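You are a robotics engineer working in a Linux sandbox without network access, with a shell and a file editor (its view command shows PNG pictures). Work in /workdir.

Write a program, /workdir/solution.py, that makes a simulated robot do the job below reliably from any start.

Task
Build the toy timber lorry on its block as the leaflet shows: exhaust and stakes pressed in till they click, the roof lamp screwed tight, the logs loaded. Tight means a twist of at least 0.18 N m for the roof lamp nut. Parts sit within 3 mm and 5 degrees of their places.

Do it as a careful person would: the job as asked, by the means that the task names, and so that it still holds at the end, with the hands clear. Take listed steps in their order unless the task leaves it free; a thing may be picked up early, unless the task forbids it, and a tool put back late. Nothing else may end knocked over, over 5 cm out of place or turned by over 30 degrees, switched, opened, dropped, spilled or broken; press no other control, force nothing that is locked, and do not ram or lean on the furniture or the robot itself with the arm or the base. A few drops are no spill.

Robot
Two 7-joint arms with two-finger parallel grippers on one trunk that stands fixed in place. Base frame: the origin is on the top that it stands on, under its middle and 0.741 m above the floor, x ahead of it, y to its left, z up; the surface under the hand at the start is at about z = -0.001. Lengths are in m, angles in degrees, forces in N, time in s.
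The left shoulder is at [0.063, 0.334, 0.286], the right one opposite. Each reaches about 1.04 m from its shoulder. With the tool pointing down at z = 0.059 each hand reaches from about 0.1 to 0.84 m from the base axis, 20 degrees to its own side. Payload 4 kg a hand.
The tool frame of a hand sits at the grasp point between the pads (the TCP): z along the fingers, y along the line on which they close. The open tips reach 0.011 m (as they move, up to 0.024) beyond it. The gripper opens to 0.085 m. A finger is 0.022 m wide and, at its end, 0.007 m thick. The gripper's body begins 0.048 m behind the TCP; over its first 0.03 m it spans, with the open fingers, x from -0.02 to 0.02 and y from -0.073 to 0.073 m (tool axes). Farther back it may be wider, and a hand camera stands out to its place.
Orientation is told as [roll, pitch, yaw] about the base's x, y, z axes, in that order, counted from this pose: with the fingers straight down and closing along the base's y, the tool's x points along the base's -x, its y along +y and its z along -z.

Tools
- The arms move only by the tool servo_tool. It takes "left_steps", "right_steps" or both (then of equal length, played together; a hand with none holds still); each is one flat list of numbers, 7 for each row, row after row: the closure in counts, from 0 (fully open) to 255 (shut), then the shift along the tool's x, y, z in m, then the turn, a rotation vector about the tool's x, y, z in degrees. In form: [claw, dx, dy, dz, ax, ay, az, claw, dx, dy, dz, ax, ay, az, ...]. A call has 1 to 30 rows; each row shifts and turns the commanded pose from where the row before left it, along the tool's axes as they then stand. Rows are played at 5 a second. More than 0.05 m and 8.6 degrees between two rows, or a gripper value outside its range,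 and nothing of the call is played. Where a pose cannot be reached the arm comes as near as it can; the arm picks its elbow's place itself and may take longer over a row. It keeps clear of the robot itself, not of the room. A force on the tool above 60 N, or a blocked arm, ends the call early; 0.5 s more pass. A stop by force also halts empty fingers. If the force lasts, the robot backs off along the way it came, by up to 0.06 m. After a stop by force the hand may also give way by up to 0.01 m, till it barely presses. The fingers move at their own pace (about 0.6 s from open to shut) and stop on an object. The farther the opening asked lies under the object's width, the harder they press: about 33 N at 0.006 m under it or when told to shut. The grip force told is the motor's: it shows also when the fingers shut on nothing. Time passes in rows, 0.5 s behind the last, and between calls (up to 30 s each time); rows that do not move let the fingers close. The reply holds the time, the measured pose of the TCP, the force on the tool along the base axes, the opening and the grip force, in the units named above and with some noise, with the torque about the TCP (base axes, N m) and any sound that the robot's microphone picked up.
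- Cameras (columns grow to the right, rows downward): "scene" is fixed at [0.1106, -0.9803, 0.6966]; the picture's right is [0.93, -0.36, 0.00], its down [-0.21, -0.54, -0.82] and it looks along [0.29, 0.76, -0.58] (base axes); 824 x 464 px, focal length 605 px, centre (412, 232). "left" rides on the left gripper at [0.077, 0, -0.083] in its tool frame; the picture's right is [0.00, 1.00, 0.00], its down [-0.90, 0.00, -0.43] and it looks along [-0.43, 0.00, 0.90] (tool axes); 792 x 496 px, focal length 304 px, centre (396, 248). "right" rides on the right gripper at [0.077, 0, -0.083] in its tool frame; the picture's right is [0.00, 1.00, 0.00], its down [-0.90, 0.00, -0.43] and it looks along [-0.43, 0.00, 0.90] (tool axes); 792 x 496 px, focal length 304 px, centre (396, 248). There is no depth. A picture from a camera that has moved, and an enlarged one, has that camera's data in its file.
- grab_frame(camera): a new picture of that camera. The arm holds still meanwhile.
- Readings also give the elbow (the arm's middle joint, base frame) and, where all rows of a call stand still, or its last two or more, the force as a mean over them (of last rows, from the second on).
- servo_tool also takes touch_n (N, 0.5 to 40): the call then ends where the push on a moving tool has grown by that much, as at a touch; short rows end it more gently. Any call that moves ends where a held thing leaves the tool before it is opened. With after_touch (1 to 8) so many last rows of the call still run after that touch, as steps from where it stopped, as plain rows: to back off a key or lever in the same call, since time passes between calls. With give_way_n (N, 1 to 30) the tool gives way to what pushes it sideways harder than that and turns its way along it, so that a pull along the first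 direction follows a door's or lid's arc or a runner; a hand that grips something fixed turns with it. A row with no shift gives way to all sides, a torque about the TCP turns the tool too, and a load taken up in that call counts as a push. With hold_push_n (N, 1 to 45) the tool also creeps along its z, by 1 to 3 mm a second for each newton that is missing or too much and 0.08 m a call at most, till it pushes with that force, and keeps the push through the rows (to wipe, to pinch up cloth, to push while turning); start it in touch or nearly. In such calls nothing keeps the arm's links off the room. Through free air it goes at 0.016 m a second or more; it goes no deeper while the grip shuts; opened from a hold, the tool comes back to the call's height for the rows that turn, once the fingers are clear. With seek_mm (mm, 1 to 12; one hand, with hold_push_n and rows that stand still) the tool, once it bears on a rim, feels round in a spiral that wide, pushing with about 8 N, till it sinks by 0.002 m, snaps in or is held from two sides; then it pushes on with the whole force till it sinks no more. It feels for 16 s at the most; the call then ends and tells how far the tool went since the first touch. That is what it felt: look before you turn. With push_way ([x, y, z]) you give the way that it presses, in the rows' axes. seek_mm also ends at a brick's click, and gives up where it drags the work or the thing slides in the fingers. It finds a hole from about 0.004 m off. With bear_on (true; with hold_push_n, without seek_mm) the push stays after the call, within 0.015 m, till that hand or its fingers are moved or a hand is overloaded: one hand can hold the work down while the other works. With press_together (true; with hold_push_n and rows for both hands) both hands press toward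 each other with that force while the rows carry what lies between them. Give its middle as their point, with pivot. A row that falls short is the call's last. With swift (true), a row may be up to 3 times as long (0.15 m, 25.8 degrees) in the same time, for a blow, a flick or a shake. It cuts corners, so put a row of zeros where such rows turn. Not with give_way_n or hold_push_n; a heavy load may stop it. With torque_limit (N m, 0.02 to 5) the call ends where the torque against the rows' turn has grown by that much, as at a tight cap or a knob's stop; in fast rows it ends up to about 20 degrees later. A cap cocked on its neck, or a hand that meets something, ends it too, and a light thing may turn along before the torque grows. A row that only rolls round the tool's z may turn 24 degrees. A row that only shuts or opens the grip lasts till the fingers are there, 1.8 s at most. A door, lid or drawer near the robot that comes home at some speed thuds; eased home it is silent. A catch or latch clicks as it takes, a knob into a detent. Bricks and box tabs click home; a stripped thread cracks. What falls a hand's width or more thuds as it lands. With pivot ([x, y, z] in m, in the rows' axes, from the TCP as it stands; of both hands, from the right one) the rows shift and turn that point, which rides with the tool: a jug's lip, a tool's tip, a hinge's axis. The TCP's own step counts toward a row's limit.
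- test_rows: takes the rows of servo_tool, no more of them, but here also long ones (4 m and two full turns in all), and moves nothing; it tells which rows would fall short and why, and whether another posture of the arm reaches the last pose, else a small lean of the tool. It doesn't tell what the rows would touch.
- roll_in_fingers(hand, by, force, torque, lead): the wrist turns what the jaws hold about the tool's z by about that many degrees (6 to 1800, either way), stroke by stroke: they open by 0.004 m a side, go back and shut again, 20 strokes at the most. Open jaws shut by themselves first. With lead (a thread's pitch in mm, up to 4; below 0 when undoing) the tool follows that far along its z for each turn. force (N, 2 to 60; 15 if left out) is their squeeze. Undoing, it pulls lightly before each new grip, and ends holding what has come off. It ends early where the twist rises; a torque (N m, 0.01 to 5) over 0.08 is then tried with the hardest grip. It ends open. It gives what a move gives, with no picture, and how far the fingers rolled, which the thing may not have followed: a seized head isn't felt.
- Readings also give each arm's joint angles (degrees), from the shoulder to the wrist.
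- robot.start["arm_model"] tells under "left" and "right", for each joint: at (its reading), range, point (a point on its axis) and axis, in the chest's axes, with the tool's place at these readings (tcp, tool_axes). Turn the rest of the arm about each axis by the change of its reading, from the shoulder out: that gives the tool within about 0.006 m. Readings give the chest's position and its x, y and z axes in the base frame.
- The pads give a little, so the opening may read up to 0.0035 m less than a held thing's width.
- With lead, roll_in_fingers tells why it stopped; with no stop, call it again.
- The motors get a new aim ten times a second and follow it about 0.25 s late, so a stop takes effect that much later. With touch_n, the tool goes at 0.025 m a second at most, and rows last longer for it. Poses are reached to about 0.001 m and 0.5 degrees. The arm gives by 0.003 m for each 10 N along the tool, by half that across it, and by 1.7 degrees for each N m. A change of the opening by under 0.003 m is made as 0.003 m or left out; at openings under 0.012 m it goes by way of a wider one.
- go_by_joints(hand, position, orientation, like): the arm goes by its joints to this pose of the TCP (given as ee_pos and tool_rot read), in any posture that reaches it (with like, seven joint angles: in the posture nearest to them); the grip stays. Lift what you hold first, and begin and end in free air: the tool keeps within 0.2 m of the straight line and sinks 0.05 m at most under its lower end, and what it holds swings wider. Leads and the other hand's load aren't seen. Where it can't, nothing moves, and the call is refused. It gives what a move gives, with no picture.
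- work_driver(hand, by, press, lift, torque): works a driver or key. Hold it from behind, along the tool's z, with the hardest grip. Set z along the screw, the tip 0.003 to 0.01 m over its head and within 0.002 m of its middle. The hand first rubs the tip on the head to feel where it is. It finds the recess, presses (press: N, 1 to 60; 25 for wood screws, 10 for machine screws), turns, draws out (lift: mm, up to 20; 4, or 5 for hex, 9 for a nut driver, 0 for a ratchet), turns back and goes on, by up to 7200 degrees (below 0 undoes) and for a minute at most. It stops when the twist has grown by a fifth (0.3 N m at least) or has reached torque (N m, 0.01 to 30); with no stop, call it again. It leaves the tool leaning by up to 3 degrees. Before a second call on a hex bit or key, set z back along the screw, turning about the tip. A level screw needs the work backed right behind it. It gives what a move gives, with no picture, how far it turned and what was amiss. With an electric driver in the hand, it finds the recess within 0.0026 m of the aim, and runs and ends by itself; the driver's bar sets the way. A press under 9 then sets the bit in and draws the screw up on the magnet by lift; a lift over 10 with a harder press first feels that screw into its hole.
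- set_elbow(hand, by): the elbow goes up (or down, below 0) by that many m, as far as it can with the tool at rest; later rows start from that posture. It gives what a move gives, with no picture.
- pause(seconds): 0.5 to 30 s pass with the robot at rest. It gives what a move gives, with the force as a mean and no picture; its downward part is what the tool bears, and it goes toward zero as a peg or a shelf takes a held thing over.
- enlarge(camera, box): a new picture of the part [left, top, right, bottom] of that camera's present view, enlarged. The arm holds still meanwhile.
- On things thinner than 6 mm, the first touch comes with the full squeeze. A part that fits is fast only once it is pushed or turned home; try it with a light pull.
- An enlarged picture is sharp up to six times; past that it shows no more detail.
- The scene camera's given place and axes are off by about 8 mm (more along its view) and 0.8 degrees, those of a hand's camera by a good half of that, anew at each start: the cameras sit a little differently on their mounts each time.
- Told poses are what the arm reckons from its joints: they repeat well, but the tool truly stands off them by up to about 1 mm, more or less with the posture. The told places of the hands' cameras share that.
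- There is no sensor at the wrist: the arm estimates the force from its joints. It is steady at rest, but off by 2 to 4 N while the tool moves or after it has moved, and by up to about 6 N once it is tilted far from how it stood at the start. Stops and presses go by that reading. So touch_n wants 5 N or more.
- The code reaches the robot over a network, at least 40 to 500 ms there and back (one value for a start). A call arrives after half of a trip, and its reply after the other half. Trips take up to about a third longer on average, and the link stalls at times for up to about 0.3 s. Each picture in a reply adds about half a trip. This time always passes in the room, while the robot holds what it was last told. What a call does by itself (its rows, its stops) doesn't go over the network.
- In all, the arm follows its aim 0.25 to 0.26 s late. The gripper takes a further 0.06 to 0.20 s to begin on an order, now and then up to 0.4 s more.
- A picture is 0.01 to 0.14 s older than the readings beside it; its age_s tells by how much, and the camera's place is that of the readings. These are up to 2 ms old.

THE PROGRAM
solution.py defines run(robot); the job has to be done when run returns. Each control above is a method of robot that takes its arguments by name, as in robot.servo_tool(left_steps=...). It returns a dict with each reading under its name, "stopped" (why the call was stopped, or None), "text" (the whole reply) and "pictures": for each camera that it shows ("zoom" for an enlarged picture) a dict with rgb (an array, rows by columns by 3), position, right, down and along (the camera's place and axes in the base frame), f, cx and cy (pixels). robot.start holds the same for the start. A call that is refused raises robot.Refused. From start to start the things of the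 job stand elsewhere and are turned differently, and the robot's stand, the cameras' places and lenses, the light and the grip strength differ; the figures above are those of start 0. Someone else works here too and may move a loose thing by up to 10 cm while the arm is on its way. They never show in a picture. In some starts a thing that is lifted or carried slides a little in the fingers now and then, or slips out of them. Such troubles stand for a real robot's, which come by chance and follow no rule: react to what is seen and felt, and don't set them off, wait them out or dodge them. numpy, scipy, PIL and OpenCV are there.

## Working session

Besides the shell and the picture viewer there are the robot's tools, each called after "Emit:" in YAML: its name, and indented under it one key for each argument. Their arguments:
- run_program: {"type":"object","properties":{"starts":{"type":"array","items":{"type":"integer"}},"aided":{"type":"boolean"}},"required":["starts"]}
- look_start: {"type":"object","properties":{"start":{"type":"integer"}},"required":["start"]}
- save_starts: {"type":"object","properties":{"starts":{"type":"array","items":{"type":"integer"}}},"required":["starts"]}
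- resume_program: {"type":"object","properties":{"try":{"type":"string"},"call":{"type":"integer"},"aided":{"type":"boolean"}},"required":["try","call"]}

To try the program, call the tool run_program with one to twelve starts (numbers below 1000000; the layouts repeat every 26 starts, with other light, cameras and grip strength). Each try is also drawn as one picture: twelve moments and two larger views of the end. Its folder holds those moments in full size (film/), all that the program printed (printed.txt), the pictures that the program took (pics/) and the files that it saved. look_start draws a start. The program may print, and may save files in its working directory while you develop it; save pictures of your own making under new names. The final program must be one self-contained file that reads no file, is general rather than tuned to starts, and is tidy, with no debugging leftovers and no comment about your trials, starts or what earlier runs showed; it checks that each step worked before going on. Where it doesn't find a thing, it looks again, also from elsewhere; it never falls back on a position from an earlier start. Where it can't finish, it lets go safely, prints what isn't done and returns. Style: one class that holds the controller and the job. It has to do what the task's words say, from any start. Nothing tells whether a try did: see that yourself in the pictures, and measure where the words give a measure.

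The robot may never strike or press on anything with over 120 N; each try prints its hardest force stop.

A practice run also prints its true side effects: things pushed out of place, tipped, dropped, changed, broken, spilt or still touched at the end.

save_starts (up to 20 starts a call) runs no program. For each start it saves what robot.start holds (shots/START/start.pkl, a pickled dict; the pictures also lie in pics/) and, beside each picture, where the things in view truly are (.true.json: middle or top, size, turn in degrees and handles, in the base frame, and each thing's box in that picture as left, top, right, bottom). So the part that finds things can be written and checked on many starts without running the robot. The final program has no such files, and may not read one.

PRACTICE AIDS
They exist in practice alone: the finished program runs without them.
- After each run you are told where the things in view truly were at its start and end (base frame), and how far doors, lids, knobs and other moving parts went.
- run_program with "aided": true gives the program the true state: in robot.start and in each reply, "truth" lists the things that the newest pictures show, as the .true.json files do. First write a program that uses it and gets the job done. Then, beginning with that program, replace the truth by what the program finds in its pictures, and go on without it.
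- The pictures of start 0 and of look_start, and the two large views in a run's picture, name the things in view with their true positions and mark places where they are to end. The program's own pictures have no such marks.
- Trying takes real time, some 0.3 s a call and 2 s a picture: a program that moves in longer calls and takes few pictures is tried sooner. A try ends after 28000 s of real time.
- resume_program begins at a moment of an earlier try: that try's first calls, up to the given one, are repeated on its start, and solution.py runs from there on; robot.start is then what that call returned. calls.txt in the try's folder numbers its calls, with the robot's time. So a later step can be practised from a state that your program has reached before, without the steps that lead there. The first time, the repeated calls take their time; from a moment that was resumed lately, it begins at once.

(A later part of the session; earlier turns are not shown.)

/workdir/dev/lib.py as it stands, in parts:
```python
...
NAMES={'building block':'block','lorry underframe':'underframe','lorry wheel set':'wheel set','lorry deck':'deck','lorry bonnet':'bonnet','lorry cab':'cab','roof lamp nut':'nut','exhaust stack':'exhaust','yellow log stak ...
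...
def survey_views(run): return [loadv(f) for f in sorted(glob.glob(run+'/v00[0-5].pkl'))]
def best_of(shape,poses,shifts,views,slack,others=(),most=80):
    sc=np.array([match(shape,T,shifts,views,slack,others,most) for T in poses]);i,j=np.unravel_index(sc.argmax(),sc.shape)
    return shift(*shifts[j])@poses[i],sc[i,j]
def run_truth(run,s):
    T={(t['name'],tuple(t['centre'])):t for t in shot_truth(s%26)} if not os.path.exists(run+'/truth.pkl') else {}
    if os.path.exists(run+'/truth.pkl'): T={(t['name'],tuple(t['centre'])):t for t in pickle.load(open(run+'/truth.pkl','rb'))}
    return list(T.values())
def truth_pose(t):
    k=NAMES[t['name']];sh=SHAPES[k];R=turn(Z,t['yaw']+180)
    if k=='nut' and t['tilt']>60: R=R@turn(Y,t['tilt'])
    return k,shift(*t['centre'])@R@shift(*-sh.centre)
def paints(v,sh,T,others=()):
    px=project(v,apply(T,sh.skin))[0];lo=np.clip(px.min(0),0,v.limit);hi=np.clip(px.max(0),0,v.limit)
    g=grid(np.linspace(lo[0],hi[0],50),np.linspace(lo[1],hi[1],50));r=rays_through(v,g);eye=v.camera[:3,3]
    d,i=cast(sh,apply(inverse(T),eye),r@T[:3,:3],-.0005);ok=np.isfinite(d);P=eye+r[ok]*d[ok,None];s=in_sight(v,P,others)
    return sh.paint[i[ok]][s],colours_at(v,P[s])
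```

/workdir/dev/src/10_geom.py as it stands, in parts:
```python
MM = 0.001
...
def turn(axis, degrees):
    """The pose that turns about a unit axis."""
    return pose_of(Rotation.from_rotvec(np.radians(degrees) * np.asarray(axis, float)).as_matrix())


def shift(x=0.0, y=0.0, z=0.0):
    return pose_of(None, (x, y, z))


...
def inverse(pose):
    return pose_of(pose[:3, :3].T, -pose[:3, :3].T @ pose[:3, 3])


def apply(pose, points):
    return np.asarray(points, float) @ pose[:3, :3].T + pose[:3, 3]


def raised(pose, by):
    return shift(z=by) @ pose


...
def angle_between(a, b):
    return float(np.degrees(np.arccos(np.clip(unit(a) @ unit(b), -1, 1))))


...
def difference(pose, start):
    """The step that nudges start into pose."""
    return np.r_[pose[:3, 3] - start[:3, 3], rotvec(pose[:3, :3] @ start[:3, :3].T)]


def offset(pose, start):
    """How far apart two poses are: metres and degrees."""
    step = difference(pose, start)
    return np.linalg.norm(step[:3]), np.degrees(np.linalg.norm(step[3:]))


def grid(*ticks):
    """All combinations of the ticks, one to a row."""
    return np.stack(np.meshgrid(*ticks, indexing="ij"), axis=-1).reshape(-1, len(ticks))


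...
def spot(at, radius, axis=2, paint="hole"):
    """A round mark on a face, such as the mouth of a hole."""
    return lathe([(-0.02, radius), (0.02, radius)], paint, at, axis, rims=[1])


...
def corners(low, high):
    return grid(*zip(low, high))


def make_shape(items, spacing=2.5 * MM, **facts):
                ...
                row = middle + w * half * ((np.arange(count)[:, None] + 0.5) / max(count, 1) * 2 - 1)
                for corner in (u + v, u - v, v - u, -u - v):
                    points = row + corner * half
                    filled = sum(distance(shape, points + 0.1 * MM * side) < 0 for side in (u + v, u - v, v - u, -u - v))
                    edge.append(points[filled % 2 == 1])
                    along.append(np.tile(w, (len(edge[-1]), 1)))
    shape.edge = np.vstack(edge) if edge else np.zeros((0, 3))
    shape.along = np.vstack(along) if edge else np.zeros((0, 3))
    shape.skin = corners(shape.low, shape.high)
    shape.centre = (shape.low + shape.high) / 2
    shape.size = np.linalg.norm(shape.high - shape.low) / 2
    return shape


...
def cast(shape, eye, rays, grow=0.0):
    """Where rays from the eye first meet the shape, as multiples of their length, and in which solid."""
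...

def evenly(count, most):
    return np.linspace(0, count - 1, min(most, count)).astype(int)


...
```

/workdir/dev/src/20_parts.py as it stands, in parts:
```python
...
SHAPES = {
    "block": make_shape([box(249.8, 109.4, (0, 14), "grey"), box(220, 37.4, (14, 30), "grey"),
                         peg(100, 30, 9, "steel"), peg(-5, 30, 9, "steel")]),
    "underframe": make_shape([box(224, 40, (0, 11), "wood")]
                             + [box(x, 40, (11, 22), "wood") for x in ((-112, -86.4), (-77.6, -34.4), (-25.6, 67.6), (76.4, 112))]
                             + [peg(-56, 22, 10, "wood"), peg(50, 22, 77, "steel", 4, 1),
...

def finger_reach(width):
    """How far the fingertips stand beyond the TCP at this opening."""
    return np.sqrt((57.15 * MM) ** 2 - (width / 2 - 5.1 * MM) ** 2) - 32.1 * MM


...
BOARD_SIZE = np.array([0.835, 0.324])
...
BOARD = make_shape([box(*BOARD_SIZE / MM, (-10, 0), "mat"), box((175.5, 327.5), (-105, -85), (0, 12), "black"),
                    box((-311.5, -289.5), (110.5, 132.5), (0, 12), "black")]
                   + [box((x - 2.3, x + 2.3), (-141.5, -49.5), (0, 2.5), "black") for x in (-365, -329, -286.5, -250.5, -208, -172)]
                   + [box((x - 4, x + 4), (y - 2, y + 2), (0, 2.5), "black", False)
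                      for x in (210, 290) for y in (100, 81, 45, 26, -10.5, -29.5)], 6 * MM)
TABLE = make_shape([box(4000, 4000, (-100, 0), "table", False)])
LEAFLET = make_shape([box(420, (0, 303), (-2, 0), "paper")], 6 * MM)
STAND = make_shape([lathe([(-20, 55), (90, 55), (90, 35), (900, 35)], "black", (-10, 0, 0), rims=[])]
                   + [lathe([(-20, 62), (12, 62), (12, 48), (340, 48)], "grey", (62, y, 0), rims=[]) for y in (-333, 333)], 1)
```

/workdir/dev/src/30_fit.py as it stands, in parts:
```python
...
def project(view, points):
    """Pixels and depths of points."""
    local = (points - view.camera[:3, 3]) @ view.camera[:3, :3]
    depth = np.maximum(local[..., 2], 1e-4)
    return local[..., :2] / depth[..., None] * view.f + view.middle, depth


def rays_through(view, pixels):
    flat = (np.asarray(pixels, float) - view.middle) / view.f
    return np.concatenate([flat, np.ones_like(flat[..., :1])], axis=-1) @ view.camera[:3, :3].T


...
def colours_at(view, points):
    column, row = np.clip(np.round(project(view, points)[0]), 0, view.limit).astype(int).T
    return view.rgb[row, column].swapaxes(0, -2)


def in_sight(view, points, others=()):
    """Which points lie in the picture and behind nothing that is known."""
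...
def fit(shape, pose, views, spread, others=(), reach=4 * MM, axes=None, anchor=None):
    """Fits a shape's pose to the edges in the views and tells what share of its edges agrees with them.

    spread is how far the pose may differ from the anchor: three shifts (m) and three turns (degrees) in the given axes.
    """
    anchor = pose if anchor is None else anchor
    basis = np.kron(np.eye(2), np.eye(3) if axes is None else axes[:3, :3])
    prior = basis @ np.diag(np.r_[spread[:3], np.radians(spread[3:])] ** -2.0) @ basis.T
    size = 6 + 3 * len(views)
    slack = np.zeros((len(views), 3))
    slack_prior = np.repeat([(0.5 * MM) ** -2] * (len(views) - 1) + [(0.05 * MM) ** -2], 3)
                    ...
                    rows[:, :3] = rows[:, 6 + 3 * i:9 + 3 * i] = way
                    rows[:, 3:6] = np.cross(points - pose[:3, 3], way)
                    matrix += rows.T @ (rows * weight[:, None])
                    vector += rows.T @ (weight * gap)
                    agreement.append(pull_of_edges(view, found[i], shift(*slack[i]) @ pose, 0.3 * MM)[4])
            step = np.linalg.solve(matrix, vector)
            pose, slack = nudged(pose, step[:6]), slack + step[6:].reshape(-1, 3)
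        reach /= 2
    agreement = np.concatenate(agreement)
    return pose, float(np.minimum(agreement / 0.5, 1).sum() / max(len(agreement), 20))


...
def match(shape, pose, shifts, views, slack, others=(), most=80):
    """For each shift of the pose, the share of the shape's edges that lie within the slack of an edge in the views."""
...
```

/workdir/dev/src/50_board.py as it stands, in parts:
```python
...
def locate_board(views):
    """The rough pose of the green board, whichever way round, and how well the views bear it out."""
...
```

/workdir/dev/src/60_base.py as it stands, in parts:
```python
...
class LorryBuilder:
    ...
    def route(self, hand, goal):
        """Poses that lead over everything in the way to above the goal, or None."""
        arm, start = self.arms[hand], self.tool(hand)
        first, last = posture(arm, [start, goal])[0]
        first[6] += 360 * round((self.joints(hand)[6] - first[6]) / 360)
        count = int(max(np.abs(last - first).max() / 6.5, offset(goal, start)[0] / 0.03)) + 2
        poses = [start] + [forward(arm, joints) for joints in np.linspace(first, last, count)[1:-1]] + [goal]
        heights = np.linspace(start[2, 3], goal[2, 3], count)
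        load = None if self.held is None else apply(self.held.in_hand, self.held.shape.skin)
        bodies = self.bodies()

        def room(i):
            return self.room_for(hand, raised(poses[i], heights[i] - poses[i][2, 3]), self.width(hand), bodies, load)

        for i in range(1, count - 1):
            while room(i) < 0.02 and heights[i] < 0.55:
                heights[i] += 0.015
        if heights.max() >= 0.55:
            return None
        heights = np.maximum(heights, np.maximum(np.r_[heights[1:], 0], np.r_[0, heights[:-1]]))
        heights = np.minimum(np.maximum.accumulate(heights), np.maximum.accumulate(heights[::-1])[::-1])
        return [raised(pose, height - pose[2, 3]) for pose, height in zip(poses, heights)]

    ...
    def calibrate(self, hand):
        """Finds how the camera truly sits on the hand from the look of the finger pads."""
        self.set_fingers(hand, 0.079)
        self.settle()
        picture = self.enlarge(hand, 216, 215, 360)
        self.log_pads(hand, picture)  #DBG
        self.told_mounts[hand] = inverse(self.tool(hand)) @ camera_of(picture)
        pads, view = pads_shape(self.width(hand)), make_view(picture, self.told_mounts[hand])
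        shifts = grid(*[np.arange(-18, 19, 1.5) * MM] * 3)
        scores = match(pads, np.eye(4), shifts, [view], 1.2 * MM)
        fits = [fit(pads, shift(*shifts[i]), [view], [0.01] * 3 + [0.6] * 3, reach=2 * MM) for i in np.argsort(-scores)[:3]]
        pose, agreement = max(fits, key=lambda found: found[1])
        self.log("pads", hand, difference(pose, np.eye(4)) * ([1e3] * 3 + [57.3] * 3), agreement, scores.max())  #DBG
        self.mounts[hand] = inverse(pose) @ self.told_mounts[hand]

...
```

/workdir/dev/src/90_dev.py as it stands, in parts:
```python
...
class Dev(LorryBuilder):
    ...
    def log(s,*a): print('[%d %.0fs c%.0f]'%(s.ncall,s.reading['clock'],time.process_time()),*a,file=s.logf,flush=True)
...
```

```bash
cd /workdir/dev; python - <<'EOF'
p='/workdir/dev/src/20_parts.py';s=open(p).read()
s=s.replace('''

def finger_reach''','''
COUNTS = {"block": 1, "deck": 1, "underframe": 1, "cab": 1, "bonnet": 1, "wheel set": 3, "log": 3, "nut": 1, "stake": 4, "exhaust": 1}
SPINS = {"wheel set": Y, "log": X, "exhaust": Z, "nut": Z, "stake": Z}
FACES = [np.eye(4), turn(X, 180), turn(X, 90), turn(X, -90), turn(Y, 90), turn(Y, -90)]
RESTS = {"block": [0], "deck": [0, 1, 2, 3], "underframe": [0, 2, 3], "cab": range(6), "bonnet": range(6), "wheel set": [0, 2],
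         "log": [0], "nut": [0, 1, 4], "stake": [0, 4], "exhaust": [0, 4]}

# Brightness, redness and yellowness beside the board's green (in natural logarithms), and how much they vary.
PAINTS = {"grey": ((0.2, 0.17, 0.03), (0.3, 0.04, 0.04)), "red": ((-0.15, 0.8, 0.5), (0.5, 0.2, 0.28)),
          "cream": ((0.72, 0.13, 0.0), (0.2, 0.05, 0.1)), "black": ((-0.8, 0.14, 0.01), (0.45, 0.05, 0.06)),
          "bark": ((0.12, 0.34, 0.25), (0.22, 0.04, 0.09)), "orange": ((0.22, 0.48, 0.85), (0.25, 0.18, 0.3)),
          "yellow": ((0.05, 0.28, 1.05), (0.35, 0.1, 0.5)), "wood": ((0.3, 0.39, 0.42), (0.2, 0.05, 0.1)),
          "tyre": ((-0.3, 0.43, 0.35), (0.25, 0.05, 0.13))}
HUES = np.array([[1 / 3, 1, 0.5], [1 / 3, -1, 0.5], [1 / 3, 0, -1]])


def finger_reach''')
s=s.replace("\n\n\nCOUNTS","\n\nCOUNTS")
open(p,'w').write(s)
p='/workdir/dev/src/10_geom.py';s=open(p).read()
s=s.replace("    shape.skin = corners(shape.low, shape.high)\n","    shape.heart = np.average(shape.middle, axis=0, weights=shape.half.prod(axis=1))\n")
s=s.replace("    shape.centre = (","    shape.box = corners(shape.low, shape.high)\n    shape.centre = (")
s=s.replace('''def evenly(''','''def top_of(bodies, spots):
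    """The height of the highest body over each spot."""
    eye, top = 100 * Z, np.full(len(spots), -np.inf)
    for shape, pose in bodies:
        box = apply(pose, shape.box)[:, :2]
        near = np.flatnonzero(((spots[:, :2] >= box.min(axis=0)) & (spots[:, :2] <= box.max(axis=0))).all(axis=1))
        rays = spots[near] * (1, 1, 0) - eye
        top[near] = np.maximum(top[near], eye[2] * (1 - cast(shape, apply(inverse(pose), eye), rays @ pose[:3, :3])[0]))
    return top


def evenly(''')
open(p,'w').write(s)
p='/workdir/dev/src/30_fit.py';s=open(p).read()
s=s.replace('''    """Fits a shape's pose to the edges in the views and tells what share of its edges agrees with them.
''','''    """Fits a shape's pose to the edges in the views; tells what share of its edges agree, and how many more than half.
''')
s=s.replace('''    agreement = np.concatenate(agreement)
    return pose, float(np.minimum(agreement / 0.5, 1).sum() / max(len(agreement), 20))''','''    agreement = np.minimum(2 * np.concatenate(agreement), 1)
    return SimpleNamespace(pose=pose, share=agreement.sum() / max(len(agreement), 20), support=(agreement - 0.5).sum())''')
open(p,'w').write(s)
p='/workdir/dev/src/60_base.py';s=open(p).read()
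s=s.replace('''        pose, agreement = max(fits, key=lambda found: found[1])
''','''        best = max(fits, key=lambda found: found.share)
''').replace('difference(pose, np.eye(4)) * ([1e3] * 3 + [57.3] * 3), agreement,','difference(best.pose, np.eye(4)) * ([1e3] * 3 + [57.3] * 3), best.share,').replace("inverse(pose) @ self.told_mounts","inverse(best.pose) @ self.told_mounts")
s=s.replace("self.held.shape.skin","self.held.shape.box")
open(p,'w').write(s)
p='/workdir/dev/lib.py';s=open(p).read()
s=s[:s.index("def best_of")]+s[s.index("def run_truth"):s.index("def paints")]
open(p,'w').write(s)
EOF
cat >> src/50_board.py <<'EOF'


def best_match(shape, poses, shifts, views, slack, others=(), most=80):
    """The best of the poses, each tried with every shift, and its score."""
    scores = np.array([match(shape, pose, shifts, views, slack, others, most) for pose in poses])
    i, j = np.unravel_index(scores.argmax(), scores.shape)
    return shift(*shifts[j]) @ poses[i], scores[i, j]


def square(reach, step, heights=(0,)):
    """Level shifts up to the reach, at each of the heights."""
    ticks = np.arange(-round(reach / step), round(reach / step) + 1) * step
    return grid(ticks, ticks, heights)


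def fit_board(rough, views):
    fits = []
    for way in (0, 180):
        poses = [rough @ turn(Z, way + angle) for angle in range(-3, 4)]
        start = best_match(BOARD, poses, square(0.03, 5 * MM, (-0.01, 0, 0.01)), views, 5 * MM)[0]
        fits.append(fit(BOARD, start, views, [0.02, 0.02, 0.01, 0.01, 0.01, 2], reach=8 * MM))
    return max(fits, key=lambda found: found.share)


def fit_leaflet(board, views):
    """The leaflet leans back behind the board."""
    poses = [board @ shift(0, 0.21, -7 * MM) @ turn(Z, angle) @ turn(X, 60.4) for angle in range(-16, 17, 2)]
    start = best_match(LEAFLET, poses, square(0.09, 6 * MM), views, 5 * MM, most=120)[0]
    return fit(LEAFLET, start, views, [0.02, 0.02, 2 * MM, 1, 0.01, 3], reach=8 * MM, axes=board)


def hues_at(view, points):
    return np.log(colours_at(view, points) + 3) @ HUES


def note_backdrop(view, board, others):
    """Notes in the view the hues of the board's green and of the table."""
    spots = square(0.6, 0.012)
    beyond = (np.abs(spots[:, :2]) - BOARD_SIZE / 2).max(axis=1)
    spots = apply(board, spots)
    seen = in_sight(view, spots, others)
    mat, table = (hues_at(view, spots[seen & part]) for part in (beyond < -0.01, (beyond > 0.02) & (beyond < 0.2)))
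    usual = np.array([0.6, 0.27, 0.15])
    view.table = np.median(table, axis=0) if len(table) > 30 else None
    if len(mat) > 30:
        view.mat = np.median(mat[mat[:, 1] <= np.percentile(mat[:, 1], 40)], axis=0)
    else:
        view.mat = (np.median(np.log(view.rgb[::8, ::8] + 3), axis=(0, 1)) @ HUES if view.table is None else view.table) - usual
    view.table = view.mat + usual if view.table is None else view.table


def likeness(view, points, paints):
    """How likely it is, by the colour alone, that the view shows one of the paints at the points."""
    hues = hues_at(view, points) - view.mat
    classes = dict(PAINTS, mat=((0, 0, 0), (0.3, 0.04, 0.05)), table=(view.table - view.mat, (0.15, 0.04, 0.06)))
    density = {name: (1 + (((hues - mean) / spread) ** 2).sum(axis=1) / 6) ** -4.5 / np.prod(spread)
               for name, (mean, spread) in classes.items()}
    own = sum(density[name] for name in paints if name in density)
    return own / (own + density["mat"] + density["table"] + 0.3 * sum(density.values()) - 0.3 * own + 0.3)


def resting(shape, face):
    """The shape's pose when it lies on that face, with its heart over the origin."""
    x, y, _ = apply(face, shape.heart)
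    return shift(-x, -y, -apply(face, shape.box)[:, 2].min()) @ face


def footprint(shape, pose, cell):
    """A kernel that answers to the shape as seen from above, against a rim around it."""
    spots = square(shape.size * 1.3 + 0.02, cell)
    inside = np.uint8(np.isfinite(top_of([(shape, pose)], spots))).reshape(round(len(spots) ** 0.5), -1)
    rim = cv2.dilate(inside, np.ones((9, 9))) - cv2.dilate(inside, np.ones((3, 3)))
    return np.float32(inside / inside.sum() - 0.8 * rim / rim.sum())


def propose(kind, face, views, spots, others, most):
    """Rough poses at which the colours in the views suggest a part that lies on this face."""
    shape, rest = SHAPES[kind], resting(SHAPES[kind], face)
    points = spots.reshape(-1, 3) + apply(rest, shape.heart) * Z
    paints = {"wheel set": ["tyre", "cream"], "cab": ["red", "cream"]}.get(kind, shape.paint[:1])
    total, count = np.zeros((2, len(points)), np.float32)
    for view in views:
        seen = in_sight(view, points, others)
        total[seen] += likeness(view, points[seen], paints)
        count[seen] += 1
    chances = (total / np.maximum(count, 1)).reshape(spots.shape[:2])
    cell = np.linalg.norm(spots[0, 1, :2] - spots[0, 0, :2])
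    upright = kind in SPINS and abs(face[2, :3] @ SPINS[kind]) > 0.9
    yaws = [0] if upright else np.arange(0, 180, 6 if shape.size > 0.05 else 15)
    scores = np.array([cv2.filter2D(chances, -1, footprint(shape, turn(Z, yaw) @ rest, cell), borderType=cv2.BORDER_CONSTANT)
                       for yaw in yaws])
    best, found = scores.max(axis=0), []
    while len(found) < most and best.max() > 0.06:
        i, j = np.unravel_index(best.argmax(), best.shape)
        found.append((best[i, j], shift(*spots[i, j]), yaws[scores[:, i, j].argmax()], rest))
        best[np.linalg.norm(spots[..., :2] - spots[i, j, :2], axis=2) < np.clip(0.6 * shape.size, 0.02, 0.04)] = 0
    return found


def colouring(shape, pose, views, others):
    """How well the colours in the views suit the shape at this pose, from 0 to 1."""
    chances = [np.zeros(1)]
    for view in views:
        eye, pixels = view.camera[:3, 3], project(view, apply(pose, shape.box))[0]
        rays = rays_through(view, grid(*np.linspace(pixels.min(axis=0), pixels.max(axis=0), 24).T))
        depth, solid = cast(shape, apply(inverse(pose), eye), rays @ pose[:3, :3], -0.5 * MM)
        points, paints = eye + rays[depth < 9] * depth[depth < 9, None], shape.paint[solid[depth < 9]]
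        seen = in_sight(view, points, others)
        chances += [likeness(view, points[seen & (paints == paint)], [paint]) for paint in PAINTS if paint in paints]
    return np.concatenate(chances).mean()


def showing(views, shape, pose, most=3):
    """The views that show the shape best."""
    shown = [(in_sight(view, apply(pose, shape.box)).mean() * (1 + 0.2 * view.f / project(view, pose[:3, 3])[1] * MM), i)
             for i, view in enumerate(views)]
    return [views[i] for share, i in sorted(shown, reverse=True)[:most] if share > 0.3]


def examine(kind, proposal, views, others):
    """Fits a proposal to the edges, each way round, and rates it by edges and colours together."""
    shape, (_, place, yaw, rest) = SHAPES[kind], proposal
    views = showing(views, shape, place @ turn(Z, yaw) @ rest)
    if not views:
        return None
    sides = np.ptp(apply(rest, shape.box)[:, :2], axis=0)
    upright = kind in SPINS and abs(rest[2, :3] @ SPINS[kind]) > 0.9
    ways = [0] if upright or kind in ("log", "wheel set") else range(0, 360, 90 if sides.max() < 1.4 * sides.min() else 180)
    turns = [0] if upright else np.arange(-3, 4) * (2 if shape.size > 0.1 else 4 if shape.size > 0.05 else 10)
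    shifts = square(np.clip(0.25 * shape.size, 9 * MM, 0.024), 2.5 * MM)
    starts = [best_match(shape, [place @ turn(Z, yaw + way + angle) @ rest for angle in turns], shifts, views, 3 * MM, others)
              for way in ways]
    if max(score for _, score in starts) < 0.4:
        return None
    fits = [fit(shape, pose, views, [6 * MM, 6 * MM, 3 * MM, 8, 8, 10], others) for pose, score in starts
            if score > max(score for _, score in starts) - 0.12]
    best = max(fits, key=lambda found: found.support)
    best.colour = colouring(shape, best.pose, views, others)
    best.rating = best.share + 0.5 * min(best.colour, 0.5)
    return best


def detect(kind, count, views, spots, others, taken=()):
    """Up to so many parts of a kind, over a grid of spots on the ground, apart from the places already taken."""
    shape, found = SHAPES[kind], []

    def apart(pose, poses):
        return all(np.linalg.norm(apply(pose, shape.heart) - apply(other, shape.heart)) > 0.012 for other in poses)

    for faces, sure in ((RESTS[kind][:1], 1.0), (RESTS[kind][1:], 1.05)):
        proposals = [(face, proposal) for face in faces
                     for proposal in propose(kind, FACES[face], views, spots, others, count + len(taken) + 3)]
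        for face, proposal in sorted(proposals, key=lambda pair: -pair[1][0])[:count + len(taken) + 3 * len(faces)]:
            if sum(one.rating > sure for one in found) >= count and proposal[0] < 0.7 * min(one.hint for one in found):
                break
            one = examine(kind, proposal, views, others)
            if one and apart(one.pose, taken):
                one.rating, one.hint = one.rating - 0.03 * (face > 0), proposal[0]
                ranked, found = sorted(found + [one], key=lambda other: -other.rating), []
                for other in ranked:
                    if len(found) < count and apart(other.pose, [kept.pose for kept in found]):
                        found.append(other)
        if sum(one.rating > 1.0 for one in found) >= count and kind != "nut":
            break
    return [one for one in found if one.rating > 0.72]
EOF
cat > t14.py <<'EOF'
from lib import *
def test(run,s,verbose=False):
    V=survey_views(run);TT=[truth_pose(t) for t in run_truth(run,s) if t['name'] in NAMES];t0=time.time()
    B=fit_board(locate_board(V)[0],V).pose;L=fit_leaflet(B,V).pose
    floor=[(TABLE,raised(B,-.01)),(BOARD,B)];others=[(STAND,np.eye(4)),(LEAFLET,L),(BOARD,B)]
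    for v in V: note_backdrop(v,B,others)
    c=apply(B,corners([-.62,-.42,0],[.55,.45,0]));xs,ys=[np.arange(c[:,i].min(),c[:,i].max(),.003) for i in(0,1)]
    spots=grid(xs,ys,[0]);spots[:,2]=np.minimum(top_of(floor,spots),B[2,3]);spots=spots.reshape(len(xs),len(ys),3)
    out=[]
    for k,n in COUNTS.items():
        t=time.time();F=detect(k,n,V,spots,others);o=k[:4]+':'
        for f in F:
            sh=SHAPES[k];e=[(np.linalg.norm(apply(f.pose,sh.centre)-apply(T,sh.centre))*1e3,T) for kk,T in TT if kk==k]
            if not e: o+=' (%.2f,%.2f)?'%(f.share,f.colour)
            else:
                d,T=min(e,key=lambda x:x[0]);ang=offset(f.pose,T)[1] if k not in SPINS else angle_between(f.pose[:3,:3]@SPINS[k],T[:3,:3]@SPINS[k])
                if k in('log','wheel set'): ang=min(ang,180-ang)
                o+=' %.2f,%.2f'%(f.share,f.colour)+('' if d<6 and ang<16 else ' BAD(%.0f,%.0f)'%(d,ang))
            others.append((sh,f.pose))
        if len(F)<n: o+=' MISSING'
        out.append(o+' %.0fs'%(time.time()-t))
    print(s,'%.0fs'%(time.time()-t0),' | '.join(out),flush=True)
if __name__=='__main__':
  for r in sys.argv[1:]: test('../runs/'+r,int(r.split('start')[1]))
EOF
python t14.py 011_start{2,5,6} & python t14.py 011_start{7,8,10,11}; wait
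```

```text
2 33s bloc: 0.96,0.91 3s | deck: 0.93,0.81 3s | unde: 0.84,0.72 3s | cab: 0.86,0.74 3s | bonn: 0.90,0.92 2s | whee: 0.81,0.76 0.80,0.74 0.68,0.71 4s | log: 0.93,0.88 0.76,0.87 0.74,0.85 2s | nut: 0.95,0.73 7s | stak: 0.98,0.85 0.97,0.86 0.96,0.89 0.93,0.78 2s | exha: (0.91,0.79)? 2s
7 34s bloc: 0.96,0.80 4s | deck: 0.86,0.76 3s | unde: 0.88,0.81 3s | cab: 0.92,0.85 3s | bonn: 0.89,0.88 BAD(1,90) 3s | whee: 0.82,0.76 0.81,0.74 0.78,0.76 2s | log: 0.85,0.86 0.85,0.86 0.68,0.67 3s | nut: 0.83,0.55 8s | stak: 0.98,0.57 0.98,0.59 0.98,0.56 0.96,0.56 2s | exha: 0.99,0.89 BAD(7,0) 2s
8 31s bloc: 0.96,0.91 3s | deck: 0.81,0.85 3s | unde: 0.88,0.65 3s | cab: 0.89,0.85 2s | bonn: 0.86,0.77 BAD(3,92) 2s | whee: 0.81,0.83 0.79,0.77 0.78,0.75 2s | log: 0.91,0.85 0.88,0.86 0.71,0.73 BAD(14,0) 2s | nut: 0.94,0.36 5s | stak: 0.99,0.80 0.98,0.74 0.98,0.83 0.97,0.59 2s | exha: (0.47,0.81)? 5s
5 50s bloc: 0.97,0.88 3s | deck: 0.80,0.76 BAD(10,179) 11s | unde: 0.82,0.55 3s | cab: 0.88,0.86 3s | bonn: 0.71,0.63 15s | whee: 0.83,0.73 0.81,0.75 0.77,0.67 2s | log: 0.86,0.90 0.85,0.76 0.83,0.91 BAD(11,5) 2s | nut: 0.90,0.78 BAD(4,16) 6s | stak: 0.97,0.73 0.96,0.72 0.96,0.71 0.96,0.71 2s | exha: (0.91,0.79)? 2s
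10 33s bloc: 0.96,0.88 3s | deck: 0.93,0.78 3s | unde: 0.83,0.67 3s | cab: 0.87,0.76 3s | bonn: 0.93,0.87 2s | whee: 0.81,0.71 0.77,0.68 0.72,0.78 4s | log: 0.90,0.94 0.87,0.94 BAD(6,4) 0.71,0.94 2s | nut: 0.98,0.24 5s | stak: 0.97,0.76 0.97,0.51 0.92,0.60 0.63,0.38 5s | exha: 0.90,0.83 2s
6 31s bloc: 0.97,0.87 3s | deck: 0.87,0.81 3s | unde: 0.86,0.70 3s | cab: 0.89,0.87 4s | bonn: 0.84,0.88 2s | whee: 0.84,0.73 0.82,0.75 0.80,0.75 2s | log: 0.90,0.89 0.90,0.93 0.79,0.85 3s | nut: 0.89,0.61 BAD(0,91) 6s | stak: 0.96,0.70 0.95,0.71 0.94,0.64 0.94,0.68 2s | exha: 0.91,0.78 2s
11 26s bloc: 0.95,0.90 3s | deck: 0.91,0.76 4s | unde: 0.86,0.75 4s | cab: 0.88,0.85 3s | bonn: 0.81,0.76 1s | whee: 0.82,0.77 0.81,0.70 0.77,0.66 1s | log: 0.90,0.84 0.87,0.87 0.68,0.74 1s | nut: 0.97,0.70 3s | stak: 0.96,0.52 0.94,0.63 0.95,0.45 0.82,0.11 BAD(126,92) 3s | exha: 0.92,0.82 1s
```

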